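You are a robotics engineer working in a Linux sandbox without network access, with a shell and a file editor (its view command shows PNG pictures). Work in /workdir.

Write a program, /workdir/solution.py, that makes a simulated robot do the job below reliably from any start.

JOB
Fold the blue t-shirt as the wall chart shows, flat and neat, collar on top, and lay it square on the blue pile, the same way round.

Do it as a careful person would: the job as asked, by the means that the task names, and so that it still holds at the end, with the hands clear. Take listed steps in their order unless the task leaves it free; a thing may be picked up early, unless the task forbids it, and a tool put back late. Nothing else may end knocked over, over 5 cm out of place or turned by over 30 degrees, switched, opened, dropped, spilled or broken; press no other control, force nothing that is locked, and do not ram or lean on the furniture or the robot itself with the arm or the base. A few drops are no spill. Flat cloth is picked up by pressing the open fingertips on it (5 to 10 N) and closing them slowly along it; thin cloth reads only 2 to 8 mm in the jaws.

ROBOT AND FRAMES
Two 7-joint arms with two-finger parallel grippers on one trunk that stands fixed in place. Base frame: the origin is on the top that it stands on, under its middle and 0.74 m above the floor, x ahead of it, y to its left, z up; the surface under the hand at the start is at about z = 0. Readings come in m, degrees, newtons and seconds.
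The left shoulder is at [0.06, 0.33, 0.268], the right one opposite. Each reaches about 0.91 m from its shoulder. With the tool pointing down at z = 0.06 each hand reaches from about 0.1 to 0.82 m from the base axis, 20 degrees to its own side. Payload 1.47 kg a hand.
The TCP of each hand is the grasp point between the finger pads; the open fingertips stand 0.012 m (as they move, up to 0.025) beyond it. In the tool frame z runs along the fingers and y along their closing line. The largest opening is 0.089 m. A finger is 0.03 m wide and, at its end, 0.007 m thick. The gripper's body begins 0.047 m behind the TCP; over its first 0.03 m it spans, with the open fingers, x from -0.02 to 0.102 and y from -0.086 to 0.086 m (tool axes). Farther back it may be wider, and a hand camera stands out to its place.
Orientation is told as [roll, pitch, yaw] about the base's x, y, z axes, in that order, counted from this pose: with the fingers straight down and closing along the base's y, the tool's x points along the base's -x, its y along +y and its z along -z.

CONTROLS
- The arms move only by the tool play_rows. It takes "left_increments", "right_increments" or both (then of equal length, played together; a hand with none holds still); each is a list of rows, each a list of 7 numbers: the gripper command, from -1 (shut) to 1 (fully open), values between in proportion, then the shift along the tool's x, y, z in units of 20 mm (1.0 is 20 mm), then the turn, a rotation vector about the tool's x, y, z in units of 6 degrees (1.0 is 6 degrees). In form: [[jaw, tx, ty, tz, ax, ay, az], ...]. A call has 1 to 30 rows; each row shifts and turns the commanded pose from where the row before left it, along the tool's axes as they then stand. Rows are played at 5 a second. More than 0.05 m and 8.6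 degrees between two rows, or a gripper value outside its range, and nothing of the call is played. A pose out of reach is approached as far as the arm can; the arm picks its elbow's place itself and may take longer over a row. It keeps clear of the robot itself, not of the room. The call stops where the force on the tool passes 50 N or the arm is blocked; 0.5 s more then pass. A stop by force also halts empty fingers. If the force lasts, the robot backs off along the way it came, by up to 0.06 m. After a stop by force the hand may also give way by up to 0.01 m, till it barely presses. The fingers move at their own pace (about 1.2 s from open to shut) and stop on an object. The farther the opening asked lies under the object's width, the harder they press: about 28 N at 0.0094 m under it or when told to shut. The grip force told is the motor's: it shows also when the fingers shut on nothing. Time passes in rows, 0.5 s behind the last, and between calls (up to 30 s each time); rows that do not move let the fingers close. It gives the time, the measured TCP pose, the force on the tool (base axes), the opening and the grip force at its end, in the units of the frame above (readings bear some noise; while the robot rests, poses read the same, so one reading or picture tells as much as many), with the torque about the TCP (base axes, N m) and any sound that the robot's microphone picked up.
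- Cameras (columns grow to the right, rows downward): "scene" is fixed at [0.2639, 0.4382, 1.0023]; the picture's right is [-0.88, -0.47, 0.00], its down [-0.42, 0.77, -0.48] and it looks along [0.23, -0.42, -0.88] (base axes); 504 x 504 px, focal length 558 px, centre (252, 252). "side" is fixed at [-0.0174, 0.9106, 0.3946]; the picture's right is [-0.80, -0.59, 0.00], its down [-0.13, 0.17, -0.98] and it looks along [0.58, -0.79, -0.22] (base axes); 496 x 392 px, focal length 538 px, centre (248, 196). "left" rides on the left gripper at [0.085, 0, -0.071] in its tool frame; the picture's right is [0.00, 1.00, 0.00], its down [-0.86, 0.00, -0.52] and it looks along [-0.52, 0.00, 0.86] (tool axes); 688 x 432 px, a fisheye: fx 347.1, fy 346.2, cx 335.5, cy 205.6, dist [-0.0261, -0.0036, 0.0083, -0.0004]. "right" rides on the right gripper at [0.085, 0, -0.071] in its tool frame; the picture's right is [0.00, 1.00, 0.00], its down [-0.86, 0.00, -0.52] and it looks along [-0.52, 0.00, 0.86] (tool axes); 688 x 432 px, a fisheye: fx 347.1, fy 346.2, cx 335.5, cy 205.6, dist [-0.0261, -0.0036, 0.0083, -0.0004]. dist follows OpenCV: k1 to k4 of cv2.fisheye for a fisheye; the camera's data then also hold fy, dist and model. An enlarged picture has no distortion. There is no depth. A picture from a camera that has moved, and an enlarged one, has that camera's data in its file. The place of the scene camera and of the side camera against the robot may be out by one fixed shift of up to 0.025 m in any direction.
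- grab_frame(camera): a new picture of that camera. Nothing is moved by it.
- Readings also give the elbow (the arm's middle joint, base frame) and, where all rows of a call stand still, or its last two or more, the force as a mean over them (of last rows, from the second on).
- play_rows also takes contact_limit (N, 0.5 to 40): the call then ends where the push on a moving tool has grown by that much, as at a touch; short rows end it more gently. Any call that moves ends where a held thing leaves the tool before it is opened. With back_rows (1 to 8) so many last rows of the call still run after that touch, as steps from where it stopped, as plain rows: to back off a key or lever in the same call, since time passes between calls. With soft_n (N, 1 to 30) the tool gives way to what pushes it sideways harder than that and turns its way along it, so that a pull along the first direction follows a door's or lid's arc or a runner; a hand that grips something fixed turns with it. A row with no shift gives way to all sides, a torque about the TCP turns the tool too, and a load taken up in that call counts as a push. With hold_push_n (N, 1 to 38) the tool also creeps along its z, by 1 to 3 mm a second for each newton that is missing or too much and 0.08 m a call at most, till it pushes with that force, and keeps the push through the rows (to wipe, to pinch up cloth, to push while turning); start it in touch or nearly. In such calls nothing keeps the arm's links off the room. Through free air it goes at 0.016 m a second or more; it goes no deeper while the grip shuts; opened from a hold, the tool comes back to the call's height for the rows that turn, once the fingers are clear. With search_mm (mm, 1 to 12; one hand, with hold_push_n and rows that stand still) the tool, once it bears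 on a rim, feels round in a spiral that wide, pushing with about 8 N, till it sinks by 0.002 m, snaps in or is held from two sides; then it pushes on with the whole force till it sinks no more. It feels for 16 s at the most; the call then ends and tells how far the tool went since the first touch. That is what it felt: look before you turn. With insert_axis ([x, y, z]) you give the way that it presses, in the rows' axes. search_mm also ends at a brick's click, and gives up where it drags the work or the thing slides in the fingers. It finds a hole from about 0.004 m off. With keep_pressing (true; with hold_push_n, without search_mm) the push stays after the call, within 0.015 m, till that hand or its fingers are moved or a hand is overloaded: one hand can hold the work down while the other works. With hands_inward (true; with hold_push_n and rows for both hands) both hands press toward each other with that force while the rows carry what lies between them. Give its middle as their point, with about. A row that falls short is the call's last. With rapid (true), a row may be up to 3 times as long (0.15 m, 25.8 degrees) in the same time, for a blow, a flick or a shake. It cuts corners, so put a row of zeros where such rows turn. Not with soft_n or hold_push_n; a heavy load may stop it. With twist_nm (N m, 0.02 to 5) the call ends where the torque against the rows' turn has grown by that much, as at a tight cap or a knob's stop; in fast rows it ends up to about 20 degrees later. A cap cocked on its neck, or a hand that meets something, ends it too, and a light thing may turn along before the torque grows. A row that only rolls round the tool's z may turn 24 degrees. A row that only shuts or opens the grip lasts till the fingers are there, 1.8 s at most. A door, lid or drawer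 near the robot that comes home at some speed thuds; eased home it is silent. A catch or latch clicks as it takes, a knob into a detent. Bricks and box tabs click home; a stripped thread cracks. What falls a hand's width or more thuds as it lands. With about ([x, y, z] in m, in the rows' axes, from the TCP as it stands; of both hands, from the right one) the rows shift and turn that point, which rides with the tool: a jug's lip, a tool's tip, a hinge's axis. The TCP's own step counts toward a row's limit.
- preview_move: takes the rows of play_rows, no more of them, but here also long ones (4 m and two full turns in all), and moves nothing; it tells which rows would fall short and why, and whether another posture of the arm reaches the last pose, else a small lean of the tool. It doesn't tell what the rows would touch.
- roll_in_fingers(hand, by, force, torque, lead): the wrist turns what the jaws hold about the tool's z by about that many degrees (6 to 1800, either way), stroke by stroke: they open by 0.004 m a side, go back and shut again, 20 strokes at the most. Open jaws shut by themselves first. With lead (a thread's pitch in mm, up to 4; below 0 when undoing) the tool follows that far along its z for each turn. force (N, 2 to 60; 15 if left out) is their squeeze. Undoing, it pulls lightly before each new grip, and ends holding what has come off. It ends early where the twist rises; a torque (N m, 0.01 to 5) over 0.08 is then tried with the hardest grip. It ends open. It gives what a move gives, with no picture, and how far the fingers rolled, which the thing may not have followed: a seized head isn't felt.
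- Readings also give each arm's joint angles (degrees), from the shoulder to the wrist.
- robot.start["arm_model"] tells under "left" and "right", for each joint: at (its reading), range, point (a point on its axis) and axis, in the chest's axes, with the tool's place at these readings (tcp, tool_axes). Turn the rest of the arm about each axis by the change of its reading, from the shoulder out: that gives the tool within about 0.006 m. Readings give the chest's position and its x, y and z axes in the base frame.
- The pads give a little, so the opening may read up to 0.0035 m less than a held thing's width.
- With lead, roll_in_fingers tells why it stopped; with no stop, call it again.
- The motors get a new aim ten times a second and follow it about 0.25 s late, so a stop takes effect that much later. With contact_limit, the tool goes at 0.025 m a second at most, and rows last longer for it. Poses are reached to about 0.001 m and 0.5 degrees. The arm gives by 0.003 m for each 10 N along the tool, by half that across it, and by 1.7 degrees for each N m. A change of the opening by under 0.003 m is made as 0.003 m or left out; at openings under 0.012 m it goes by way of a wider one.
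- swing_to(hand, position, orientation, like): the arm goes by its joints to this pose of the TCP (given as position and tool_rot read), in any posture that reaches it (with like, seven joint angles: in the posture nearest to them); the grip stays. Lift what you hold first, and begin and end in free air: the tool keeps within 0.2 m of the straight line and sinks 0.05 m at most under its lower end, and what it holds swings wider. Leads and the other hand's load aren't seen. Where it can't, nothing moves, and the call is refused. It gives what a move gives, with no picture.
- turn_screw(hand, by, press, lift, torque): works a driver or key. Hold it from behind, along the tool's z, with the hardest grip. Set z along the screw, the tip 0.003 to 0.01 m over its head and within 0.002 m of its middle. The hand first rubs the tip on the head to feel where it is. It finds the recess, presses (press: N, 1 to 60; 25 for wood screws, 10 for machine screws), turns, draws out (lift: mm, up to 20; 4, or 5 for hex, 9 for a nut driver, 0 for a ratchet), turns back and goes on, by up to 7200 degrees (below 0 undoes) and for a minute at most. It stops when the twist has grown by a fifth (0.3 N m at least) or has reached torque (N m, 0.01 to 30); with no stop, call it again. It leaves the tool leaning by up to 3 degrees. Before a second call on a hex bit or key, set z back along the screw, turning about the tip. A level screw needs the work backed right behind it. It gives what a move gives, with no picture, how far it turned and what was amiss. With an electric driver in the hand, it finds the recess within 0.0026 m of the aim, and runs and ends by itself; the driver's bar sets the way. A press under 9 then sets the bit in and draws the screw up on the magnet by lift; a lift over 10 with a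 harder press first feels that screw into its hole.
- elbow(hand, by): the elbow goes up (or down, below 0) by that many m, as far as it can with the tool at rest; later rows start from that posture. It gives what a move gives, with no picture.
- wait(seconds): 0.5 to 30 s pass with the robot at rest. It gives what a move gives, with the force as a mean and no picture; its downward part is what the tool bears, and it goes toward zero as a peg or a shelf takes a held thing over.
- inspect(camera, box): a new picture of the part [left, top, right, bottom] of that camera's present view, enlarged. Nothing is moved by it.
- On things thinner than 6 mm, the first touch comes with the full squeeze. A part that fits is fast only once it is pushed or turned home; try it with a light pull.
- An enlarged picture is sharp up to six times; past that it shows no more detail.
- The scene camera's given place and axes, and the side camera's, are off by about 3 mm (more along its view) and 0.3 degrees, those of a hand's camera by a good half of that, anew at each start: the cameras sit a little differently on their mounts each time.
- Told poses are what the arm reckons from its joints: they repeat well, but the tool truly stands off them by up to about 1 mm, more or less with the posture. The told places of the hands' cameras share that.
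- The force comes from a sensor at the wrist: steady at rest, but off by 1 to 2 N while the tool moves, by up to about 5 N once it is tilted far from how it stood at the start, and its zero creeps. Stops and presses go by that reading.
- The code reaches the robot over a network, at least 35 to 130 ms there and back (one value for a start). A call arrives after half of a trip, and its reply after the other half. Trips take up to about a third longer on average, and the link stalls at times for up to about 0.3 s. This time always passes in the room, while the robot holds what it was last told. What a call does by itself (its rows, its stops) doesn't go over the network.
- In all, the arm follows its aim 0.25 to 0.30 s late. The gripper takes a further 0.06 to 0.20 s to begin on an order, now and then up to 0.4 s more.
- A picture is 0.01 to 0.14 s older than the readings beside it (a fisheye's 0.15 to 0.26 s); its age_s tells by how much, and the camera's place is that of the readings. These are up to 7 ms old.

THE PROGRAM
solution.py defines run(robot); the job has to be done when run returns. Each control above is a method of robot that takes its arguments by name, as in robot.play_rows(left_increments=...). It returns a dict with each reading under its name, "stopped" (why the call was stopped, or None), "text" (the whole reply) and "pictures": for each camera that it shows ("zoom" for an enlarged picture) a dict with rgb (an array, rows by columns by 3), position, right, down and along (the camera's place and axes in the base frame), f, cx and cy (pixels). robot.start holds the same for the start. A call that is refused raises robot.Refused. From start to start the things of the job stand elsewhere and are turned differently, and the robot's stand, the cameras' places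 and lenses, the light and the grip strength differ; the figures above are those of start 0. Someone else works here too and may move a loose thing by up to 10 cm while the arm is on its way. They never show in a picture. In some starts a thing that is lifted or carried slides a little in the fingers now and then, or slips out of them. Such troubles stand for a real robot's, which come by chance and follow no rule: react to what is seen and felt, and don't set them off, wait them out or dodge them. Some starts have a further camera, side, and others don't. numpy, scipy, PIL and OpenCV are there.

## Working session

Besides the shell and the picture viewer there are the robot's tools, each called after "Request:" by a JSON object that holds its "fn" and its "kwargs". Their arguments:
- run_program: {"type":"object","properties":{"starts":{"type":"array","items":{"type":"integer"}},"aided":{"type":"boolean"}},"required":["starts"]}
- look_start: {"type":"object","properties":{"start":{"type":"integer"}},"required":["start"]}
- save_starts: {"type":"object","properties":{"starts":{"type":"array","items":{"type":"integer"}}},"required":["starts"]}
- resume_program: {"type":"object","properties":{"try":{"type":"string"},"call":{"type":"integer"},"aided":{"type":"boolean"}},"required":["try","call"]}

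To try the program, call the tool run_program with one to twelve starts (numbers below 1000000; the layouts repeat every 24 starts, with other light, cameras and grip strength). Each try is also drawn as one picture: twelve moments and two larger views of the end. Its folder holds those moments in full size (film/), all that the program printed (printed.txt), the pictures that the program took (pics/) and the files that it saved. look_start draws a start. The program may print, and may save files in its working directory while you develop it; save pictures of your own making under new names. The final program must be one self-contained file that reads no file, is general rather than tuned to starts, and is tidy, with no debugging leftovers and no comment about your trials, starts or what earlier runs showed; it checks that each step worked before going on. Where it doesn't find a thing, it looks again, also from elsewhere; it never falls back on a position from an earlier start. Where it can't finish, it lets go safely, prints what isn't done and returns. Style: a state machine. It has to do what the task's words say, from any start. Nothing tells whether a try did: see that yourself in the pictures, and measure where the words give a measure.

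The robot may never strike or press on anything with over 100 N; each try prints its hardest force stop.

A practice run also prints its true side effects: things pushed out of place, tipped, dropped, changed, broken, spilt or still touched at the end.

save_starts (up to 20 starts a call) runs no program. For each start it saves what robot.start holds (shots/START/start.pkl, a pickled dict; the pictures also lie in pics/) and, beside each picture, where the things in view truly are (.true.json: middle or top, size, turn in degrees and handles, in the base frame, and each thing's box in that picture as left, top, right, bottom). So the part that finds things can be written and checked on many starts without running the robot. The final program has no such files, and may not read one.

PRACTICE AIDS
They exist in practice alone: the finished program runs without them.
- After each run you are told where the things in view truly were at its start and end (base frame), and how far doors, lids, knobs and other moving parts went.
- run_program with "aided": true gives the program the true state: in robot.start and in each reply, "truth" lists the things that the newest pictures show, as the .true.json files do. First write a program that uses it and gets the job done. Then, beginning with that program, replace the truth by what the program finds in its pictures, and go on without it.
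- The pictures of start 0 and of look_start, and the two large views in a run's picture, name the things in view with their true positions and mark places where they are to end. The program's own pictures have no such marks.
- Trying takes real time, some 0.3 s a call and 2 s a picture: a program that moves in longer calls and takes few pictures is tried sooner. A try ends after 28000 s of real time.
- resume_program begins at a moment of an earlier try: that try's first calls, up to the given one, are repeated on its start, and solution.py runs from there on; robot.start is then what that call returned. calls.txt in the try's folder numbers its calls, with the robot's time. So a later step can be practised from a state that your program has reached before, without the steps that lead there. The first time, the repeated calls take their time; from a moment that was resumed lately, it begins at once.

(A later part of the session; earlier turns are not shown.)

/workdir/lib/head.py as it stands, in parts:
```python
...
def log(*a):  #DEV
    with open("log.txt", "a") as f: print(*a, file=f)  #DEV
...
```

Request:
{"fn": "run_program", "kwargs": {"starts": [24,25,28,29,32,33,34,35,39,42,43,45], "aided": true}}

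```text
start 24: the program ran to its end; ended at 523 s after 289 calls; force stops 0; side effects: none; picture: runs/016_start24/film.png
truly, at the start (base frame, m): blue t-shirt middle [0.367, 0.143, 0.022], its own corners (two of the hem, then the upper outer ends) [[0.368, 0.174, 0.001], [0.345, 0.155, 0.002], [0.385, 0.087, 0.001], [0.284, 0.175, 0.006]], the middle of its top edge [0.448, 0.139, 0.012], 25% lying open; folded blue t-shirt middle [0.416, -0.092, 0.031], turned -121.0 degrees; folded blue t-shirt middle [0.424, -0.09, 0.01], turned -124.0 degrees; star paperweight middle [0.205, 0.521, 0.008], turned -82.0 degrees; teal mailer right lid wing middle [0.263, 0.732, 0.002], turned to 0.0 degrees (shut 90.0, open 0.0); heart paperweight middle [0.113, 0.521, 0.008], turned -100.0 degrees; teal mailer right back ear middle [0.165, 0.723, 0.002], turned to 0.0 degrees (shut 90.0, open 0.0); mailer leaflet middle [0.557, 0.846, 0.133], turned -90.0 degrees
truly, at the end (base frame, m): blue t-shirt middle [0.262, 0.157, 0.013], its own corners (two of the hem, then the upper outer ends) [[0.176, 0.158, 0.009], [0.183, 0.103, 0.015], [0.226, 0.097, 0.017], [0.227, 0.171, 0.009]], the middle of its top edge [0.144, 0.153, 0.002], 27% lying open; small hour marker middle [0.303, -0.322, 0.012], turned -90.0 degrees; large hour marker middle [0.258, -0.322, 0.012], turned -90.0 degrees; small hour marker middle [0.213, -0.322, 0.012], turned -90.0 degrees; small hour marker middle [0.303, -0.367, 0.012], turned -90.0 degrees; small hour marker middle [0.258, -0.367, 0.012], turned -90.0 degrees; folded blue t-shirt middle [0.416, -0.092, 0.031], turned -121.0 degrees; minute hand middle [0.396, -0.326, 0.004], turned -82.0 degrees; large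 hour marker middle [0.213, -0.367, 0.012], turned -90.0 degrees; large hour marker middle [0.303, -0.412, 0.012], turned -90.0 degrees; marker holder middle [0.258, -0.389, 0.004], turned -90.0 degrees; small hour marker middle [0.258, -0.412, 0.012], turned -90.0 degrees; hour hand middle [0.387, -0.392, 0.004], turned -82.0 degrees; small hour marker middle [0.213, -0.412, 0.012], turned -90.0 degrees; folded blue t-shirt middle [0.424, -0.09, 0.01], turned -124.0 degrees; small hour marker middle [0.303, -0.457, 0.012], turned -90.0 degrees
truly, parts that move: teal mailer right lid wing turns from 90 (shut) to 0 (open) degrees: 0 at the start, 0 to 0 on the way, 0 at the end; teal mailer right back ear turns from 90 (shut) to 0 (open) degrees: 0 at the start, 0 to 0 on the way, 0 at the end; teal mailer right inner wall turns from 90 (shut) to 0 (open) degrees: 0 at the start, 0 to 0 on the way, 0 at the end; teal mailer right wall top turns from 90 (shut) to 0 (open) degrees: 0 at the start, 0 to 0 on the way, 0 at the end; teal mailer right outer wall turns from 90 (shut) to 0 (open) degrees: -0 at the start, -0 to -0 on the way, -0 at the end; teal mailer lid turns from 90 (shut) to 0 (open) degrees: -0 at the start, -0 to -0 on the way, -0 at the end; teal mailer tuck flap turns from 90 (shut) to 0 (open) degrees: -0 at the start, -0 to -0 on the way, -0 at the end; teal mailer back wall turns from 90 (shut) to 0 (open) degrees: -0 at the start, -0 to -0 on the way, -0 at the end
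Not done: the shirt does not lie neatly folded on the pile after many attempts

start 25: the program ran to its end; ended at 415 s after 221 calls; force stops 0; side effects: ck marker1 tipped; picture: runs/016_start25/film.png
truly, at the start (base frame, m): blue t-shirt middle [0.223, 0.091, 0.022], its own corners (two of the hem, then the upper outer ends) [[0.204, 0.115, 0.001], [0.198, 0.086, 0.002], [0.272, 0.059, 0.001], [0.139, 0.063, 0.006]], the middle of its top edge [0.288, 0.14, 0.012], 25% lying open; folded blue t-shirt middle [0.488, -0.092, 0.031], turned -21.0 degrees; folded blue t-shirt middle [0.488, -0.082, 0.01], turned -23.0 degrees; small hour marker middle [0.548, -0.331, 0.012], turned -45.0 degrees; minute hand middle [0.616, -0.269, 0.004], turned -37.0 degrees; large hour marker middle [0.516, -0.363, 0.012], turned -45.0 degrees
truly, at the end (base frame, m): blue t-shirt middle [0.252, -0.42, -0.002], its own corners (two of the hem, then the upper outer ends) [[0.327, -0.38, 0.002], [0.167, -0.168, 0.011], [0.467, -0.349, 0.009], [0.158, -0.546, -0.137]], the middle of its top edge [0.327, -0.572, 0.002], 59% lying open; small hour marker middle [0.339, -0.413, 0.007], turned 30.0 degrees; folded blue t-shirt middle [0.488, -0.092, 0.031], turned -21.0 degrees
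truly, parts that move: teal mailer right inner wall turns from 90 (shut) to 0 (open) degrees: 0 at the start, 0 to 0 on the way, 0 at the end
Not done: an arm cannot get back to its resting pose

start 28: the program ran to its end; ended at 489 s after 260 calls; force stops 3, the hardest at 50 N; side effects: none; picture: runs/016_start28/film.png
truly, at the start (base frame, m): blue t-shirt middle [0.335, 0.137, 0.022], its own corners (two of the hem, then the upper outer ends) [[0.336, 0.169, 0.001], [0.313, 0.15, 0.002], [0.352, 0.082, 0.001], [0.253, 0.17, 0.006]], the middle of its top edge [0.416, 0.134, 0.012], 24% lying open; folded blue t-shirt middle [0.266, -0.103, 0.031], turned -86.0 degrees; folded blue t-shirt middle [0.278, -0.096, 0.01], turned -89.0 degrees; star paperweight middle [0.155, 0.521, 0.008], turned -82.0 degrees; mailer leaflet middle [0.507, 0.846, 0.133], turned -90.0 degrees; teal mailer right lid wing middle [0.213, 0.732, 0.002], turned to 0.0 degrees (shut 90.0, open 0.0); teal mailer tuck flap middle [0.305, 0.846, 0.002], turned to -0.0 degrees (shut 90.0, open 0.0)
truly, at the end (base frame, m): blue t-shirt middle [0.337, 0.234, 0.006], its own corners (two of the hem, then the upper outer ends) [[0.597, 0.282, 0.005], [0.51, 0.118, 0.018], [0.259, 0.185, 0.029], [0.269, 0.432, 0.003]], the middle of its top edge [0.138, 0.271, 0.002], 74% lying open; folded blue t-shirt middle [0.266, -0.103, 0.031], turned -86.0 degrees; small hour marker middle [0.253, -0.322, 0.012], turned -90.0 degrees; large hour marker middle [0.208, -0.322, 0.012], turned -90.0 degrees; minute hand middle [0.346, -0.326, 0.004], turned -82.0 degrees; small hour marker middle [0.253, -0.367, 0.012], turned -90.0 degrees; folded blue t-shirt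 middle [0.278, -0.096, 0.01], turned -89.0 degrees; small hour marker middle [0.208, -0.367, 0.012], turned -90.0 degrees; small hour marker middle [0.163, -0.322, 0.012], turned -90.0 degrees; hour hand middle [0.337, -0.392, 0.004], turned -82.0 degrees; large hour marker middle [0.253, -0.412, 0.012], turned -90.0 degrees; large hour marker middle [0.163, -0.367, 0.012], turned -90.0 degrees; marker holder middle [0.208, -0.389, 0.004], turned -90.0 degrees; small hour marker middle [0.208, -0.412, 0.012], turned -90.0 degrees
truly, parts that move: teal mailer right lid wing turns from 90 (shut) to 0 (open) degrees: 0 at the start, 0 to 0 on the way, 0 at the end; teal mailer tuck flap turns from 90 (shut) to 0 (open) degrees: -0 at the start, -0 to -0 on the way, -0 at the end; teal mailer right inner wall turns from 90 (shut) to 0 (open) degrees: 0 at the start, 0 to 0 on the way, 0 at the end; teal mailer right wall top turns from 90 (shut) to 0 (open) degrees: 0 at the start, 0 to 0 on the way, 0 at the end; teal mailer right back ear turns from 90 (shut) to 0 (open) degrees: 0 at the start, 0 to 0 on the way, 0 at the end; teal mailer right outer wall turns from 90 (shut) to 0 (open) degrees: -0 at the start, -0 to -0 on the way, -0 at the end; teal mailer right front ear turns from 90 (shut) to 0 (open) degrees: -0 at the start, -0 to -0 on the way, -0 at the end; teal mailer lid turns from 90 (shut) to 0 (open) degrees: -0 at the start, -0 to -0 on the way, -0 at the end
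Not done: the shirt does not lie neatly folded on the pile after many attempts

start 29: the program ran to its end; ended at 446 s after 262 calls; force stops 3, the hardest at 55 N; side effects: tee pile is still touched; picture: runs/016_start29/film.png
truly, at the start (base frame, m): blue t-shirt middle [0.425, 0.044, 0.022], its own corners (two of the hem, then the upper outer ends) [[0.423, 0.075, 0.001], [0.402, 0.054, 0.002], [0.448, -0.009, 0.001], [0.34, 0.068, 0.006]], the middle of its top edge [0.506, 0.048, 0.012], 24% lying open; folded blue t-shirt middle [0.368, -0.229, 0.031], turned -78.0 degrees; folded blue t-shirt middle [0.379, -0.217, 0.01], turned -80.0 degrees; star paperweight middle [0.205, 0.421, 0.008], turned -82.0 degrees; heart paperweight middle [0.113, 0.421, 0.008], turned -100.0 degrees; teal mailer right lid wing middle [0.262, 0.632, 0.002], turned to 0.0 degrees (shut 90.0, open 0.0)
truly, at the end (base frame, m): blue t-shirt middle [0.411, -0.237, 0.044], its own corners (two of the hem, then the upper outer ends) [[0.44, -0.134, 0.041], [0.48, -0.297, 0.019], [0.472, -0.201, 0.044], [0.478, -0.194, 0.055]], the middle of its top edge [0.543, -0.221, 0.021], 34% lying open; folded blue t-shirt middle [0.41, -0.194, 0.026], turned -79.0 degrees; folded blue t-shirt middle [0.41, -0.203, 0.01], turned -83.0 degrees; small hour marker middle [0.303, -0.421, 0.012], turned -90.0 degrees; large hour marker middle [0.258, -0.421, 0.012], turned -90.0 degrees; small hour marker middle [0.213, -0.421, 0.012], turned -90.0 degrees; minute hand middle [0.396, -0.426, 0.004], turned -82.0 degrees; small hour marker middle [0.303, -0.466, 0.012], turned -90.0 degrees; small hour marker middle [0.258, -0.466, 0.012], turned -90.0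 degrees; large hour marker middle [0.213, -0.466, 0.012], turned -90.0 degrees; marker holder middle [0.258, -0.489, 0.004], turned -90.0 degrees; hour hand middle [0.387, -0.492, 0.004], turned -82.0 degrees; large hour marker middle [0.303, -0.511, 0.012], turned -90.0 degrees; small hour marker middle [0.258, -0.511, 0.012], turned -90.0 degrees; small hour marker middle [0.213, -0.511, 0.012], turned -90.0 degrees; small hour marker middle [0.303, -0.556, 0.012], turned -90.0 degrees
truly, parts that move: teal mailer right lid wing turns from 90 (shut) to 0 (open) degrees: 0 at the start, 0 to 0 on the way, 0 at the end; teal mailer right back ear turns from 90 (shut) to 0 (open) degrees: 0 at the start, 0 to 0 on the way, 0 at the end; teal mailer right inner wall turns from 90 (shut) to 0 (open) degrees: 0 at the start, 0 to 0 on the way, 0 at the end; teal mailer tuck flap turns from 90 (shut) to 0 (open) degrees: -0 at the start, -0 to -0 on the way, -0 at the end; teal mailer right wall top turns from 90 (shut) to 0 (open) degrees: 0 at the start, 0 to 0 on the way, 0 at the end; teal mailer lid turns from 90 (shut) to 0 (open) degrees: -0 at the start, -0 to -0 on the way, -0 at the end; teal mailer right outer wall turns from 90 (shut) to 0 (open) degrees: -0 at the start, -0 to -0 on the way, -0 at the end; teal mailer back wall turns from 90 (shut) to 0 (open) degrees: -0 at the start, -0 to -0 on the way, -0 at the end
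Not done: the shirt does not lie neatly folded on the pile after many attempts

start 32: the program ran to its end; ended at 552 s after 276 calls; force stops 3, the hardest at 50 N; side effects: none; picture: runs/016_start32/film.png
truly, at the start (base frame, m): blue t-shirt middle [0.342, 0.313, 0.022], its own corners (two of the hem, then the upper outer ends) [[0.35, 0.344, 0.001], [0.323, 0.33, 0.002], [0.347, 0.256, 0.001], [0.269, 0.363, 0.006]], the middle of its top edge [0.42, 0.292, 0.012], 25% lying open; folded blue t-shirt middle [0.234, 0.021, 0.031], turned -66.0 degrees; folded blue t-shirt middle [0.241, 0.028, 0.01], turned -68.0 degrees; star paperweight middle [0.255, 0.621, 0.008], turned -82.0 degrees; small hour marker middle [0.353, -0.221, 0.012], turned -90.0 degrees; large hour marker middle [0.308, -0.221, 0.012], turned -90.0 degrees; minute hand middle [0.446, -0.226, 0.004], turned -82.0 degrees; heart paperweight middle [0.163, 0.621, 0.008], turned -100.0 degrees; small hour marker middle [0.263, -0.221, 0.012], turned -90.0 degrees; small hour marker middle [0.353, -0.266, 0.012], turned -90.0 degrees; small hour marker middle [0.308, -0.266, 0.012], turned -90.0 degrees; large hour marker middle [0.263, -0.266, 0.012], turned -90.0 degrees; hour hand middle [0.437, -0.292, 0.004], turned -82.0 degrees; marker holder middle [0.308, -0.289, 0.004], turned -90.0 degrees
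truly, at the end (base frame, m): blue t-shirt middle [0.472, 0.099, 0.005], its own corners (two of the hem, then the upper outer ends) [[0.687, -0.035, 0.005], [0.52, -0.126, 0.011], [0.351, 0.114, 0.029], [0.609, 0.306, 0.007]], the middle of its top edge [0.351, 0.264, 0.004], 78% lying open; minute hand middle [0.446, -0.226, 0.004], turned -82.0 degrees; hour hand middle [0.437, -0.292, 0.004], turned -82.0 degrees; small hour marker middle [0.353, -0.221, 0.012], turned -90.0 degrees; small hour marker middle [0.353, -0.266, 0.012], turned -90.0 degrees; large hour marker middle [0.308, -0.221, 0.012], turned -90.0 degrees; dial nut middle [0.423, -0.359, 0.005], turned -90.0 degrees; large hour marker middle [0.353, -0.311, 0.012], turned -90.0 degrees
truly, parts that move: teal mailer right inner wall turns from 90 (shut) to 0 (open) degrees: 0 at the start, 0 to 0 on the way, 0 at the end; teal mailer right lid wing turns from 90 (shut) to 0 (open) degrees: 0 at the start, 0 to 0 on the way, 0 at the end; teal mailer right wall top turns from 90 (shut) to 0 (open) degrees: 0 at the start, 0 to 0 on the way, 0 at the end; teal mailer right back ear turns from 90 (shut) to 0 (open) degrees: 0 at the start, 0 to 0 on the way, 0 at the end; teal mailer right outer wall turns from 90 (shut) to 0 (open) degrees: -0 at the start, -0 to -0 on the way, -0 at the end; teal mailer right front ear turns from 90 (shut) to 0 (open) degrees: -0 at the start, -0 to -0 on the way, -0 at the end; teal mailer lid turns from 90 (shut) to 0 (open) degrees: -0 at the start, -0 to -0 on the way, -0 at the end; teal mailer back wall turns from 90 (shut) to 0 (open) degrees: -0 at the start, -0 to -0 on the way, -0 at the end
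Not done: the shirt does not lie neatly folded on the pile after many attempts

start 33: the program ran to its end; ended at 580 s after 326 calls; force stops 1, the hardest at 54 N; side effects: none; picture: runs/016_start33/film.png
truly, at the start (base frame, m): blue t-shirt middle [0.415, 0.069, 0.022], its own corners (two of the hem, then the upper outer ends) [[0.409, 0.1, 0.001], [0.39, 0.076, 0.002], [0.443, 0.019, 0.001], [0.327, 0.083, 0.006]], the middle of its top edge [0.494, 0.083, 0.012], 25% lying open; folded blue t-shirt middle [0.352, -0.251, 0.031], turned -68.0 degrees; folded blue t-shirt middle [0.36, -0.243, 0.01], turned -71.0 degrees; star paperweight middle [0.255, 0.421, 0.008], turned -82.0 degrees; heart paperweight middle [0.163, 0.421, 0.008], turned -100.0 degrees; small hour marker middle [0.353, -0.422, 0.012], turned -90.0 degrees; large hour marker middle [0.308, -0.422, 0.012], turned -90.0 degrees; minute hand middle [0.446, -0.426, 0.004], turned -82.0 degrees; teal mailer right lid wing middle [0.313, 0.632, 0.002], turned to 0.0 degrees (shut 90.0, open 0.0); small hour marker middle [0.263, -0.422, 0.012], turned -90.0 degrees
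truly, at the end (base frame, m): blue t-shirt middle [0.391, 0.077, 0.006], its own corners (two of the hem, then the upper outer ends) [[0.611, 0.141, 0.01], [0.621, -0.052, 0.004], [0.307, -0.081, 0.001], [0.297, 0.103, 0.034]], the middle of its top edge [0.192, 0.094, 0.002], 74% lying open; folded blue t-shirt middle [0.352, -0.251, 0.031], turned -68.0 degrees; folded blue t-shirt middle [0.36, -0.243, 0.01], turned -71.0 degrees; large hour marker middle [0.308, -0.422, 0.012], turned -90.0 degrees; star paperweight middle [0.255, 0.421, 0.008], turned -82.0 degrees; small hour marker middle [0.263, -0.422, 0.012], turned -90.0 degrees; small hour marker middle [0.353, -0.422, 0.012], turned -90.0 degrees; heart paperweight middle [0.163, 0.421, 0.008], turned -100.0 degrees
truly, parts that move: teal mailer right lid wing turns from 90 (shut) to 0 (open) degrees: 0 at the start, 0 to 0 on the way, 0 at the end; teal mailer right back ear turns from 90 (shut) to 0 (open) degrees: 0 at the start, 0 to 0 on the way, 0 at the end; teal mailer right inner wall turns from 90 (shut) to 0 (open) degrees: 0 at the start, 0 to 0 on the way, 0 at the end; teal mailer right wall top turns from 90 (shut) to 0 (open) degrees: 0 at the start, 0 to 0 on the way, 0 at the end; teal mailer right outer wall turns from 90 (shut) to 0 (open) degrees: -0 at the start, -0 to -0 on the way, -0 at the end; teal mailer tuck flap turns from 90 (shut) to 0 (open) degrees: -0 at the start, -0 to -0 on the way, -0 at the end; teal mailer lid turns from 90 (shut) to 0 (open) degrees: -0 at the start, -0 to -0 on the way, -0 at the end; teal mailer back wall turns from 90 (shut) to 0 (open) degrees: -0 at the start, -0 to -0 on the way, -0 at the end
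Not done: the shirt does not lie neatly folded on the pile after many attempts

start 34: the program ran to its end; ended at 538 s after 296 calls; force stops 0; side effects: none; picture: runs/016_start34/film.png
truly, at the start (base frame, m): blue t-shirt middle [0.415, 0.168, 0.022], its own corners (two of the hem, then the upper outer ends) [[0.405, 0.198, 0.001], [0.39, 0.172, 0.002], [0.45, 0.122, 0.001], [0.326, 0.171, 0.006]], the middle of its top edge [0.492, 0.192, 0.012], 25% lying open; folded blue t-shirt middle [0.282, -0.124, 0.031], turned -120.0 degrees; folded blue t-shirt middle [0.29, -0.121, 0.01], turned -123.0 degrees; star paperweight middle [0.255, 0.521, 0.008], turned -82.0 degrees; heart paperweight middle [0.163, 0.521, 0.008], turned -100.0 degrees; teal mailer right lid wing middle [0.312, 0.732, 0.002], turned to 0.0 degrees (shut 90.0, open 0.0); minute hand middle [0.446, -0.326, 0.004], turned -82.0 degrees; small hour marker middle [0.353, -0.321, 0.012], turned -90.0 degrees
truly, at the end (base frame, m): blue t-shirt middle [0.287, -0.105, 0.045], its own corners (two of the hem, then the upper outer ends) [[0.391, -0.043, 0.01], [0.326, -0.164, 0.052], [0.346, -0.15, 0.047], [0.4, -0.055, 0.021]], the middle of its top edge [0.388, -0.184, 0.037], 37% lying open; folded blue t-shirt middle [0.282, -0.124, 0.031], turned -120.0 degrees; large hour marker middle [0.308, -0.321, 0.012], turned -90.0 degrees; small hour marker middle [0.263, -0.321, 0.012], turned -90.0 degrees; small hour marker middle [0.353, -0.321, 0.012], turned -90.0 degrees; folded blue t-shirt middle [0.29, -0.121, 0.01], turned -123.0 degrees; small hour marker middle [0.308, -0.366, 0.012], turned -90.0 degrees; large hour marker middle [0.263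, -0.366, 0.012], turned -90.0 degrees; small hour marker middle [0.353, -0.366, 0.012], turned -90.0 degrees; marker holder middle [0.308, -0.389, 0.004], turned -90.0 degrees; small hour marker middle [0.308, -0.411, 0.012], turned -90.0 degrees; small hour marker middle [0.263, -0.411, 0.012], turned -90.0 degrees; large hour marker middle [0.353, -0.411, 0.012], turned -90.0 degrees; minute hand middle [0.446, -0.326, 0.004], turned -82.0 degrees; large hour marker middle [0.308, -0.456, 0.012], turned -90.0 degrees; hour hand middle [0.437, -0.392, 0.004], turned -82.0 degrees
truly, parts that move: teal mailer right lid wing turns from 90 (shut) to 0 (open) degrees: 0 at the start, 0 to 0 on the way, 0 at the end; teal mailer right back ear turns from 90 (shut) to 0 (open) degrees: 0 at the start, 0 to 0 on the way, 0 at the end; teal mailer right inner wall turns from 90 (shut) to 0 (open) degrees: 0 at the start, 0 to 0 on the way, 0 at the end; teal mailer tuck flap turns from 90 (shut) to 0 (open) degrees: -0 at the start, -0 to -0 on the way, -0 at the end; teal mailer right wall top turns from 90 (shut) to 0 (open) degrees: 0 at the start, 0 to 0 on the way, 0 at the end; teal mailer lid turns from 90 (shut) to 0 (open) degrees: -0 at the start, -0 to -0 on the way, -0 at the end; teal mailer right outer wall turns from 90 (shut) to 0 (open) degrees: -0 at the start, -0 to -0 on the way, -0 at the end; teal mailer right front ear turns from 90 (shut) to 0 (open) degrees: -0 at the start, -0 to -0 on the way, -0 at the end

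start 35: the program ran to its end; ended at 550 s after 301 calls; force stops 3, the hardest at 62 N; side effects: none; picture: runs/016_start35/film.png
truly, at the start (base frame, m): blue t-shirt middle [0.244, 0.118, 0.022], its own corners (two of the hem, then the upper outer ends) [[0.227, 0.144, 0.001], [0.218, 0.116, 0.002], [0.288, 0.081, 0.001], [0.157, 0.1, 0.006]], the middle of its top edge [0.313, 0.159, 0.012], 25% lying open; mailer leaflet middle [0.406, 0.746, 0.133], turned -90.0 degrees; folded blue t-shirt middle [0.286, -0.261, 0.031], turned -98.0 degrees; folded blue t-shirt middle [0.296, -0.264, 0.01], turned -101.0 degrees
truly, at the end (base frame, m): blue t-shirt middle [0.313, 0.084, 0.007], its own corners (two of the hem, then the upper outer ends) [[0.08, 0.191, 0.002], [0.152, -0.114, 0.002], [0.456, -0.113, 0.006], [0.336, 0.268, 0.017]], the middle of its top edge [0.328, 0.106, 0.011], 73% lying open; folded blue t-shirt middle [0.311, -0.264, 0.031], turned -89.0 degrees; folded blue t-shirt middle [0.309, -0.236, 0.01], turned -95.0 degrees; minute hand middle [0.246, -0.426, 0.004], turned -82.0 degrees
truly, parts that move: teal mailer right lid wing turns from 90 (shut) to 0 (open) degrees: 0 at the start, 0 to 0 on the way, 0 at the end; teal mailer tuck flap turns from 90 (shut) to 0 (open) degrees: -0 at the start, -0 to -0 on the way, -0 at the end; teal mailer right inner wall turns from 90 (shut) to 0 (open) degrees: 0 at the start, 0 to 0 on the way, 0 at the end; teal mailer right back ear turns from 90 (shut) to 0 (open) degrees: 0 at the start, 0 to 0 on the way, 0 at the end; teal mailer right outer wall turns from 90 (shut) to 0 (open) degrees: -0 at the start, -0 to -0 on the way, -0 at the end; teal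 mailer lid turns from 90 (shut) to 0 (open) degrees: -0 at the start, -0 to -0 on the way, -0 at the end; teal mailer back wall turns from 90 (shut) to 0 (open) degrees: -0 at the start, -0 to -0 on the way, -0 at the end; teal mailer right wall top turns from 90 (shut) to 0 (open) degrees: 0 at the start, 0 to 0 on the way, 0 at the end
Not done: the shirt does not lie neatly folded on the pile after many attempts

start 39: the program ran to its end; ended at 600 s after 301 calls; force stops 0; side effects: none; picture: runs/016_start39/film.png
truly, at the start (base frame, m): blue t-shirt middle [0.463, 0.218, 0.022], its own corners (two of the hem, then the upper outer ends) [[0.445, 0.244, 0.001], [0.438, 0.215, 0.002], [0.509, 0.183, 0.001], [0.377, 0.197, 0.006]], the middle of its top edge [0.531, 0.261, 0.012], 25% lying open; folded blue t-shirt middle [0.308, -0.093, 0.031], turned -81.0 degrees; folded blue t-shirt middle [0.319, -0.082, 0.01], turned -84.0 degrees; star paperweight middle [0.255, 0.521, 0.008], turned -82.0 degrees; heart paperweight middle [0.163, 0.521, 0.008], turned -100.0 degrees
truly, at the end (base frame, m): blue t-shirt middle [0.508, 0.25, 0.006], its own corners (two of the hem, then the upper outer ends) [[0.291, 0.415, 0.007], [0.294, 0.11, 0.002], [0.66, 0.1, 0.007], [0.596, 0.42, 0.015]], the middle of its top edge [0.573, 0.241, 0.006], 78% lying open; folded blue t-shirt middle [0.308, -0.093, 0.031], turned -81.0 degrees; large hour marker middle [0.308, -0.322, 0.012], turned -90.0 degrees; small hour marker middle [0.263, -0.322, 0.012], turned -90.0 degrees; small hour marker middle [0.353, -0.322, 0.012], turned -90.0 degrees; small hour marker middle [0.308, -0.367, 0.012], turned -90.0 degrees; large hour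 marker middle [0.263, -0.367, 0.012], turned -90.0 degrees; small hour marker middle [0.353, -0.367, 0.012], turned -90.0 degrees; folded blue t-shirt middle [0.319, -0.082, 0.01], turned -84.0 degrees; marker holder middle [0.308, -0.389, 0.004], turned -90.0 degrees; small hour marker middle [0.308, -0.412, 0.012], turned -90.0 degrees; small hour marker middle [0.263, -0.412, 0.012], turned -90.0 degrees; large hour marker middle [0.353, -0.412, 0.012], turned -90.0 degrees; minute hand middle [0.446, -0.326, 0.004], turned -82.0 degrees; large hour marker middle [0.308, -0.457, 0.012], turned -90.0 degrees; hour hand middle [0.437, -0.392, 0.004], turned -82.0 degrees
truly, parts that move: teal mailer right lid wing turns from 90 (shut) to 0 (open) degrees: 0 at the start, 0 to 0 on the way, 0 at the end; teal mailer right back ear turns from 90 (shut) to 0 (open) degrees: 0 at the start, 0 to 0 on the way, 0 at the end; teal mailer tuck flap turns from 90 (shut) to 0 (open) degrees: -0 at the start, -0 to -0 on the way, -0 at the end; teal mailer right inner wall turns from 90 (shut) to 0 (open) degrees: 0 at the start, 0 to 0 on the way, 0 at the end; teal mailer right wall top turns from 90 (shut) to 0 (open) degrees: 0 at the start, 0 to 0 on the way, 0 at the end; teal mailer right outer wall turns from 90 (shut) to 0 (open) degrees: -0 at the start, -0 to -0 on the way, -0 at the end; teal mailer right front ear turns from 90 (shut) to 0 (open) degrees: -0 at the start, -0 to -0 on the way, -0 at the end; teal mailer lid turns from 90 (shut) to 0 (open) degrees: -0 at the start, -0 to -0 on the way, -0 at the end
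Not done: the shirt does not lie neatly folded on the pile after many attempts

start 42: the program ran to its end; ended at 288 s after 155 calls; force stops 0; side effects: none; picture: runs/016_start42/film.png
truly, at the start (base frame, m): blue t-shirt middle [0.477, 0.055, 0.022], its own corners (two of the hem, then the upper outer ends) [[0.468, 0.085, 0.001], [0.452, 0.06, 0.002], [0.509, 0.007, 0.001], [0.388, 0.062, 0.006]], the middle of its top edge [0.555, 0.075, 0.012], 25% lying open; star paperweight middle [0.255, 0.421, 0.008], turned -82.0 degrees; folded blue t-shirt middle [0.273, -0.269, 0.031], turned -84.0 degrees; folded blue t-shirt middle [0.285, -0.26, 0.01], turned -87.0 degrees; heart paperweight middle [0.163, 0.421, 0.008], turned -100.0 degrees
truly, at the end (base frame, m): blue t-shirt middle [0.382, 0.176, 0.006], its own corners (two of the hem, then the upper outer ends) [[0.616, 0.289, 0.002], [0.588, 0.099, 0.017], [0.297, 0.159, 0.021], [0.293, 0.291, 0.001]], the middle of its top edge [0.182, 0.165, 0.002], 72% lying open; folded blue t-shirt middle [0.273, -0.269, 0.031], turned -84.0 degrees; folded blue t-shirt middle [0.285, -0.26, 0.01], turned -87.0 degrees; large hour marker middle [0.308, -0.422, 0.012], turned -90.0 degrees; small hour marker middle [0.263, -0.422, 0.012], turned -90.0 degrees; small hour marker middle [0.353, -0.422, 0.012], turned -90.0 degrees
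truly, parts that move: teal mailer right lid wing turns from 90 (shut) to 0 (open) degrees: 0 at the start, 0 to 0 on the way, 0 at the end; teal mailer right back ear turns from 90 (shut) to 0 (open) degrees: 0 at the start, 0 to 0 on the way, 0 at the end; teal mailer right inner wall turns from 90 (shut) to 0 (open) degrees: 0 at the start, 0 to 0 on the way, 0 at the end; teal mailer right wall top turns from 90 (shut) to 0 (open) degrees: 0 at the start, 0 to 0 on the way, 0 at the end; teal mailer right outer wall turns from 90 (shut) to 0 (open) degrees: -0 at the start, -0 to -0 on the way, -0 at the end; teal mailer tuck flap turns from 90 (shut) to 0 (open) degrees: -0 at the start, -0 to -0 on the way, -0 at the end; teal mailer lid turns from 90 (shut) to 0 (open) degrees: -0 at the start, -0 to -0 on the way, -0 at the end; teal mailer back wall turns from 90 (shut) to 0 (open) degrees: -0 at the start, -0 to -0 on the way, -0 at the end
Not done: an arm cannot get back to its resting pose

start 43: the program ran to its end; ended at 597 s after 313 calls; force stops 0; side effects: none; picture: runs/016_start43/film.png
truly, at the start (base frame, m): blue t-shirt middle [0.448, 0.094, 0.022], its own corners (two of the hem, then the upper outer ends) [[0.442, 0.125, 0.001], [0.423, 0.101, 0.002], [0.476, 0.044, 0.001], [0.36, 0.109, 0.006]], the middle of its top edge [0.527, 0.108, 0.012], 25% lying open; folded blue t-shirt middle [0.253, -0.094, 0.031], turned -84.0 degrees; folded blue t-shirt middle [0.265, -0.086, 0.01], turned -87.0 degrees; star paperweight middle [0.255, 0.471, 0.008], turned -82.0 degrees; heart paperweight middle [0.163, 0.471, 0.008], turned -100.0 degrees; small hour marker middle [0.353, -0.372, 0.012], turned -90.0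 degrees; large hour marker middle [0.308, -0.372, 0.012], turned -90.0 degrees; minute hand middle [0.446, -0.376, 0.004], turned -82.0 degrees; teal mailer right lid wing middle [0.313, 0.682, 0.002], turned to 0.0 degrees (shut 90.0, open 0.0); small hour marker middle [0.263, -0.372, 0.012], turned -90.0 degrees
truly, at the end (base frame, m): blue t-shirt middle [0.254, -0.1, 0.054], its own corners (two of the hem, then the upper outer ends) [[0.317, -0.03, 0.048], [0.318, -0.157, 0.043], [0.306, -0.065, 0.054], [0.318, -0.058, 0.043]], the middle of its top edge [0.379, -0.104, 0.023], 31% lying open; folded blue t-shirt middle [0.253, -0.094, 0.031], turned -84.0 degrees; large hour marker middle [0.308, -0.372, 0.012], turned -90.0 degrees; small hour marker middle [0.263, -0.372, 0.012], turned -90.0 degrees; small hour marker middle [0.353, -0.372, 0.012], turned -90.0 degrees; folded blue t-shirt middle [0.265, -0.086, 0.01], turned -87.0 degrees; small hour marker middle [0.308, -0.417, 0.012], turned -90.0 degrees; large hour marker middle [0.263, -0.417, 0.012], turned -90.0 degrees; small hour marker middle [0.353, -0.417, 0.012], turned -90.0 degrees; minute hand middle [0.446, -0.376, 0.004], turned -82.0 degrees; marker holder middle [0.308, -0.439, 0.004], turned -90.0 degrees
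truly, parts that move: teal mailer right lid wing turns from 90 (shut) to 0 (open) degrees: 0 at the start, 0 to 0 on the way, 0 at the end; teal mailer right back ear turns from 90 (shut) to 0 (open) degrees: 0 at the start, 0 to 0 on the way, 0 at the end; teal mailer right inner wall turns from 90 (shut) to 0 (open) degrees: 0 at the start, 0 to 0 on the way, 0 at the end; teal mailer tuck flap turns from 90 (shut) to 0 (open) degrees: -0 at the start, -0 to -0 on the way, -0 at the end; teal mailer right wall top turns from 90 (shut) to 0 (open) degrees: 0 at the start, 0 to 0 on the way, 0 at the end; teal mailer lid turns from 90 (shut) to 0 (open) degrees: -0 at the start, -0 to -0 on the way, -0 at the end; teal mailer right outer wall turns from 90 (shut) to 0 (open) degrees: -0 at the start, -0 to -0 on the way, -0 at the end; teal mailer back wall turns from 90 (shut) to 0 (open) degrees: -0 at the start, -0 to -0 on the way, -0 at the end
Not done: the shirt does not lie neatly folded on the pile after many attempts

start 45: the program ran to its end; ended at 544 s after 282 calls; force stops 0; side effects: none; picture: runs/016_start45/film.png
truly, at the start (base frame, m): blue t-shirt middle [0.393, 0.112, 0.022], its own corners (two of the hem, then the upper outer ends) [[0.393, 0.143, 0.001], [0.371, 0.123, 0.002], [0.412, 0.057, 0.001], [0.31, 0.142, 0.006]], the middle of its top edge [0.474, 0.11, 0.012], 24% lying open; folded blue t-shirt middle [0.289, -0.093, 0.031], turned -105.0 degrees; folded blue t-shirt middle [0.299, -0.093, 0.01], turned -107.0 degrees; star paperweight middle [0.205, 0.471, 0.008], turned -82.0 degrees; heart paperweight middle [0.113, 0.471, 0.008], turned -100.0 degrees; teal mailer right lid wing middle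 [0.262, 0.682, 0.002], turned to 0.0 degrees (shut 90.0, open 0.0)
truly, at the end (base frame, m): blue t-shirt middle [0.369, 0.238, 0.005], its own corners (two of the hem, then the upper outer ends) [[0.572, 0.406, 0.012], [0.594, 0.105, 0.013], [0.238, 0.05, 0.013], [0.25, 0.336, 0.01]], the middle of its top edge [0.172, 0.239, 0.002], 87% lying open; folded blue t-shirt middle [0.292, -0.076, 0.031], turned -103.0 degrees; small hour marker middle [0.303, -0.371, 0.012], turned -90.0 degrees; large hour marker middle [0.258, -0.371, 0.012], turned -90.0 degrees; small hour marker middle [0.213, -0.371, 0.012], turned -90.0 degrees; small hour marker middle [0.303, -0.416, 0.012], turned -90.0 degrees; folded blue t-shirt middle [0.297, -0.065, 0.01], turned -109.0 degrees; small hour marker middle [0.258, -0.416, 0.012], turned -90.0 degrees; minute hand middle [0.396, -0.376, 0.004], turned -82.0 degrees; large hour marker middle [0.213, -0.416, 0.012], turned -90.0 degrees
truly, parts that move: teal mailer right lid wing turns from 90 (shut) to 0 (open) degrees: 0 at the start, 0 to 0 on the way, 0 at the end; teal mailer tuck flap turns from 90 (shut) to 0 (open) degrees: -0 at the start, -0 to -0 on the way, -0 at the end; teal mailer right back ear turns from 90 (shut) to 0 (open) degrees: 0 at the start, 0 to 0 on the way, 0 at the end; teal mailer lid turns from 90 (shut) to 0 (open) degrees: -0 at the start, -0 to -0 on the way, -0 at the end; teal mailer right inner wall turns from 90 (shut) to 0 (open) degrees: 0 at the start, 0 to 0 on the way, 0 at the end; teal mailer right wall top turns from 90 (shut) to 0 (open) degrees: 0 at the start, 0 to 0 on the way, 0 at the end; teal mailer right outer wall turns from 90 (shut) to 0 (open) degrees: -0 at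 the start, -0 to -0 on the way, -0 at the end; teal mailer back wall turns from 90 (shut) to 0 (open) degrees: -0 at the start, -0 to -0 on the way, -0 at the end
Not done: the shirt does not lie neatly folded on the pile after many attempts
```

```bash
cd /workdir; cat > seq.py <<'E'
import sys,re,glob
for d in sorted(glob.glob(f'runs/{sys.argv[1]}_start*'),key=lambda d:int(d.split('start')[1])):
    if len(sys.argv)>2 and d.split('start')[1] not in sys.argv[2:]: continue
    out=[]
    for l in open(d+'/log.txt'):
        w=l.split()
        if not w: continue
        if w[0]=='STRING': out.append('str')
        elif w[0]=='RELAY': out.append(w[1])
        elif w[0]=='JUDGE': out.append('('+(w[1][1:] if w[1]!='unknown' else '?')+')')
        elif w[0]=='FOLD': out.append('F'+(w[2] if w[1]=='side' else 'hem'))
        elif w[0] in('DRAW','SHIFT','TURN','UNFINISHED','ONPILE','MISHAP','LOST','MISSED','POSTURE','PILE','PACKET','Traceback'): out.append(w[0])
        elif w[0][0]=='#' and re.search(r'force|block',l): out.append('!')
    last=[l for l in open(d+'/log.txt') if l[0]=='#'][-1].split()
    print(d.split('start')[1],int(d.split('start')[1])%24,last[1],last[2],' '.join(out))
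E
mv seq.py sq.py; python3 sq.py 016
```

```text
24 0 [3021s t=523.0] (?) str MISSED (?) str (?) spread LOST (?) str (?) spread MISSED MISSED MISHAP LOST (?) str MISSED MISSED MISHAP LOST (?) str MISSED MISSED MISHAP LOST (?) str (?) spread (.46) top (.59) berth POSTURE (.73) F1 DRAW DRAW F-1 Fhem MISSED PACKET TURN UNFINISHED
25 1 [3434s t=414.9] (?) str POSTURE (?) spread (?) str (?) str (?) spread (.36) top ! MISHAP POSTURE (.27) side (?) str (?) spread (?) str (?) spread ! ! POSTURE ! UNFINISHED
28 4 [3109s t=488.1] (?) str (?) str (?) spread (?) str (?) str (?) spread (.36) top (.55) hem (.59) berth (.66) F1 (.44) side (.82) berth ! MISHAP LOST (.82) berth ! MISHAP LOST (.82) berth ! MISHAP LOST (.82) berth (.78) F1 DRAW UNFINISHED
29 5 [3049s t=446.0] (?) str (?) str (.27) top (.48) top POSTURE (.62) hem (.86) berth POSTURE (.83) F1 F-1 Fhem PACKET TURN ONPILE TURN ! MISHAP PILE (?) str MISSED MISSED MISHAP LOST (?) str ! MISHAP LOST (?) str MISSED MISSED MISHAP LOST (?) str ! MISHAP UNFINISHED
32 8 [3222s t=551.5] (?) str (?) str (.35) top POSTURE (.31) side (.53) berth POSTURE (.53) side (.59) side (.76) side (.71) side (.76) berth POSTURE (.63) top (.58) berth (.8) F1 DRAW F-1 ! MISHAP LOST (.55) side ! MISHAP LOST (.56) side ! MISHAP UNFINISHED
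33 9 [4071s t=579.3] (?) str (?) str (.27) side (.5) top (.5) berth (.79) F1 F-1 Fhem PACKET TURN ! MISHAP (?) str (?) str (?) spread (?) str (?) str (?) spread (.4) top (.58) berth (.81) F-1 F1 UNFINISHED
34 10 [3632s t=538.1] (?) str (?) str (.34) top (?) str (?) str (?) spread (.59) hem (.81) berth MISSED (.48) top (.54) berth (.73) F-1 MISHAP LOST (.75) F1 F-1 Fhem MISSED ! PACKET TURN ONPILE TURN ONPILE TURN ONPILE
35 11 [3608s t=546.1] ! (?) str (?) spread (.26) side (.3) berth ! MISHAP LOST (.3) berth MISSED LOST (?) str PILE (?) spread (.55) berth (.82) F1 F-1 DRAW Fhem ! MISHAP ! ! LOST (.31) side (.59) side (.92) berth (.74) berth (.55) top (.51) berth UNFINISHED
39 15 [3651s t=597.4] (?) str (?) str (.27) top (?) str (?) str (?) spread (.35) side (.65) side POSTURE (.76) side (.83) F1 DRAW DRAW DRAW F-1 MISHAP LOST (.6) berth (.53) side POSTURE (.77) berth (.52) top (.57) side UNFINISHED
42 18 [1677s t=288.1] (?) str (?) str (?) spread (.41) top (.56) berth (.77) F1 DRAW F-1 MISSED MISHAP POSTURE POSTURE UNFINISHED
43 19 [3676s t=596.8] (?) str (?) str (?) spread (.33) hem (.75) top (.54) berth POSTURE (.77) F1 DRAW F-1 MISHAP LOST (.59) side (.61) side (.7) top (.61) berth (.91) F1 DRAW F-1 Fhem PACKET TURN ONPILE TURN UNFINISHED
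45 21 [3499s t=541.3] (?) str MISSED (?) str (.25) top POSTURE (.29) side (.48) berth (.55) berth (.62) berth (.52) side POSTURE (.61) side MISHAP (.39) side MISHAP (.49) side (.33) berth (.41) top (.42) berth (.6) berth (.57) side MISSED MISSED MISHAP LOST (.58) side UNFINISHED
```

```bash
cd /workdir; ls runs/016_start42/pics | head -30 | tr '\n' ' '; cat t.py; cat lib/mont.py; grep -v '^#' runs/016_start42/log.txt | cut -c1-260 | grep -v "option" | head -70
```

```text
000_left.json 000_left.png 000_right.json 000_right.png 000_scene.json 000_scene.png 000_side.json 000_side.png 005_left.json 005_left.png 007_left.json 007_left.png 011_right.json 011_right.png 013_right.json 013_right.png 018_left.json 018_left.png 020_left.json 020_left.png 038_left.json 038_left.png 040_left.json 040_left.png 059_left.json 059_left.png 061_left.json 061_left.png 080_left.json 080_left.png from lib.dev import *
def acts_of(run):
    """for each LOOK: the action lines that follow it"""
    out=[]
    for l in open(f'runs/{run}/log.txt'):
        if l.startswith('LOOK'): out.append([])
        elif l.startswith(('STRING','RELAY','FOLD','TURN','SLIPPED','LOST')) and out: out[-1].append(l)
    return out
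def strip(run,k=0.85,box=(0.05,0.76,-0.2,0.55),first=0,last=99):
    ims=[]; acts=acts_of(run)
    for n,(pair,T) in enumerate(zip(looks(run),looklines(run))):
        if not first<=n<last: continue
        v=View([load(f) for f in pair])
        marks=[(T[0][0],(0,0,255)),(T[0][1],(0,0,255)),(T[0][2],(0,255,0)),(T[0][3],(0,255,0)),(T[1],(0,255,255))] if T else []
        marks=[(p[:2],c) for p,c in marks]
        a=[' '.join(l.split()[:2]) if l[0] in 'RF' else l.split()[0] for l in acts[n]]
        for l in acts[n]:
            if l.startswith(('STRING','RELAY')):
                g=[np.array(x.split(),float) for x in re.findall(r'\[([^\]]*)\]',l)[:2]]
                marks+=[(p[:2],(255,255,255)) for p in g[:1 if l[0]=='S' else 2]]
        ims.append(show(bright(v.rgb),box=box,k=k,marks=marks,text=f'{run[4:]} #{n} {T[2] if T else ""}\n'+' '.join(a)))
    return ims
if __name__=='__main__':
    ims=[]
    for s in sys.argv[3:]: ims+=strip(f'{sys.argv[1]}_start{s}')
    mont(ims,f'v/{sys.argv[2]}.png',6,ims[0].shape[0])
import sys, cv2, numpy as np
def mont(files, out, cols=3, h=500):
    ims=[]
    for f in files:
        im=cv2.imread(f) if isinstance(f,str) else f
        s=h/im.shape[0]; im=cv2.resize(im,None,fx=s,fy=s,interpolation=cv2.INTER_AREA if s<1 else cv2.INTER_CUBIC)
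        if isinstance(f,str): cv2.putText(im,f.split('/')[-1][:-4],(4,16),0,0.55,(0,0,255),2)
        ims.append(im)
    rows=[np.hstack([i[:h] if i.shape[0]>=h else np.pad(i,((0,h-i.shape[0]),(0,0),(0,0))) for i in ims[a:a+cols]]) for a in range(0,len(ims),cols)]
    W=max(r.shape[1] for r in rows)
    cv2.imwrite(out,np.vstack([np.pad(r,((0,0),(0,W-r.shape[1]),(0,0))) for r in rows]))
if __name__=='__main__':
    mont(sys.argv[4:],sys.argv[1],int(sys.argv[2]),int(sys.argv[3]))
BERTHS 1500 [  0.6    0.17 180.  ] 0.040 0.000 0.030 | [  0.58   0.15 180.  ] 0.040 0.000 0.030 | [  0.58  -0.03 140.  ] 0.040 0.000 0.030 |
LOOK 18 pile [ 0.273 -0.268  5.84 ] area 0.0348 [[0.468, 0.085, 0.001], [0.452, 0.06, 0.002], [0.509, 0.007, 0.001], [0.388, 0.062, 0.006]] [0.555, 0.075, 0.012] 0.25 0.062
JUDGE unknown [] 0.239
STRING left [0.367 0.014] [  0.38   0.39 -90.  ] 0.041
   short 0.0066 [array([ 35.,  14.,  27.,  54.,  -8.,  92., -11.])]
LOOK 34 pile [ 0.273 -0.268  5.84 ] area 0.0594 [[0.349, 0.307, 0.021], [0.318, 0.281, 0.008], [0.534, 0.058, 0.007], [0.269, 0.132, 0.006]] [0.375, 0.079, 0.002] 0.42 0.045
JUDGE unknown [] 0.399
STRING left [0.546 0.071] [  0.36   0.39 -90.  ] 0.041
LOOK 50 pile [ 0.273 -0.268  5.84 ] area 0.0622 [[0.488, -0.06, 0.013], [0.347, 0.132, 0.002], [0.347, 0.402, 0.02], [0.407, -0.05, 0.001]] [0.288, 0.166, 0.002] 0.44 0.035
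JUDGE unknown [] 0.491
RELAY spread [ 0.479 -0.035] [0.352 0.401] [0.24 0.11 0.  ] 0.036
LOOK 66 pile [ 0.273 -0.268  5.84 ] area 0.0888 [[0.212, -0.146, 0.003], [0.433, 0.064, 0.014], [0.209, 0.339, 0.013], [0.526, -0.011, 0.009]] [0.438, 0.237, 0.002] 0.62 0.027
JUDGE 0.41 [ 0.12  -0.043 41.685] down False 0 parts [0.05 0.   0.24 0.99] hems [0.329 0.238] [ 0.01  -0.128] sleeves [0.334 0.239] [ 0.319 -0.248]
RELAY top [0.226 0.339] [0.505 0.   ] [  0.52   0.23 230.  ] -0.011 expect (array([ 0.317, -0.023, 52.094]), np.False_) turns [[-50.0, -16.0, 19.0], [-40.0, 0.0, 0.0]] [[130.0, 0.0, 0.0], [140.0, 17.0, 0.0]]
LOOK 83 pile [ 0.273 -0.268  5.84 ] area 0.1071 [[0.426, -0.109, 0.003], [0.213, 0.114, 0.002], [0.349, 0.388, 0.006], [0.712, 0.093, 0.003]] [0.468, 0.17, 0.002] 0.74 0.033
JUDGE 0.56 [ 0.313  0.012 46.758] down False 0 parts [0.95 0.97 0.98 0.  ] hems [0.007 0.15 ] [-0.005 -0.156] sleeves [0.312 0.24 ] [ 0.333 -0.236]
RELAY berth [ 0.423 -0.074] [0.233 0.123] [  0.581   0.172 177.276] 0.025 expect (array([   0.6 ,    0.17, -180.  ]), np.False_) turns [[-136.0, 0.0, 0.0], [-3.0, 0.0, 0.0]] [[-46.0, 0.0, 0.0], [87.0, 0.0, 0.0]]
LOOK 99 pile [ 0.273 -0.268  5.84 ] area 0.138 [[0.609, 0.334, 0.006], [0.584, 0.023, 0.002], [0.279, -0.011, 0.001], [0.282, 0.32, 0.001]] [0.176, 0.203, 0.002] 0.93 0.037
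JUDGE 0.77 [  0.6     0.18  175.771] down True 0 parts [0.99 0.99 1.   1.  ] hems [0.006 0.152] [ 0.004 -0.157] sleeves [0.313 0.21 ] [ 0.369 -0.178]
   prospects 0.04 -0.017
   side 1 [0.028 0.138] [0.311 0.188] 0.188 True [0.092 0.092]
   side -1 [0.023 0.14 ] [0.271 0.16 ] 0.16 True [0.092 0.092]
   no: left hand would fall short: row 2 (row 2: the arm would meet the other arm; short by 0.014 m and 1.0 degrees; another posture of the arm reaches the last pose)
FOLD side 1 0.038 [[-4.0, 0.0, 0.0], [-4.0, 0.0, 0.0]] [[176.0, 0.0, 0.0], [176.0, 0.0, 0.0]]
LOOK 115 pile [ 0.273 -0.268  5.84 ] area 0.1013 [[0.609, 0.336, 0.006], [0.584, 0.155, 0.02], [0.293, 0.213, 0.022], [0.282, 0.32, 0.001]] [0.177, 0.204, 0.002] 0.7 0.031
CHECK (-1,) [  0.601   0.181 176.569] moved [-0.    -0.001] [0.432 0.238] 0.62 [75 78 80 80 77 77 77 77 79 79]
   side -1 [0.022 0.139] [0.272 0.162] 0.162 True [0.099 0.099]
DRAW (0, 1) [  0.601   0.181 176.569] [  0.597   0.121 176.569] 0.032
LOOK 130 pile [ 0.273 -0.268  5.84 ] area 0.1045 [[0.618, 0.284, 0.002], [0.586, 0.092, 0.017], [0.293, 0.156, 0.021], [0.287, 0.285, 0.001]] [0.179, 0.162, 0.002] 0.72 0.033
CHECK (-1,) [  0.602   0.13  175.011] moved [-0.004 -0.009] [0.431 0.246] 0.77 [85 85 86 86 87 86 85 84 85 85]
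   side -1 [0.022 0.138] [0.272 0.166] 0.166 True [0.099 0.099]
FOLD side -1 0.017 [[-5.0, 0.0, 0.0], [-5.0, 0.0, 0.0]] [[-5.0, 4.0, -0.0], [-5.0, 0.0, 0.0]]
MISSED left
   short 0.1402 [array([ -7.,  30.,  16., 113., -12.,  39.,  11.]), array([-116.,  -92.,  123.,   -4.,   54.,   90.,   72.])]
MISHAP a hand did not get where it should
   short 0.6159 [array([-10.,  12.,  18., 113.,  -5.,  55.,   4.]), array([-116.,  -81.,  122.,   -4.,   55.,  100.,   72.])]
   short 0.202 [array([ -9., -21.,  18., 128.,   6.,  72.,  -9.])]
   short 0.5955 [array([-116.,  -78.,  122.,   -3.,   55.,  103.,   58.])]
   short 0.182 [array([ -8., -24.,  17., 128.,   7.,  75.,  -8.])]
   short 0.5955 [array([-116.,  -78.,  121.,   -3.,   56.,  103.,   47.])]
POSTURE left [-8.1, -24.2, 17.1, 128.4, 6.9, 75.0, -8.4]
   swing refused it found no way there; nothing moved
   short 0.2321 [array([ 47., -39., -11., 107.,  -8., 112., -74.])]
POSTURE right [-115.8, -77.7, 121.2, -3.0, 55.5, 103.3, 46.7]
UNFINISHED an arm cannot get back to its resting pose
```

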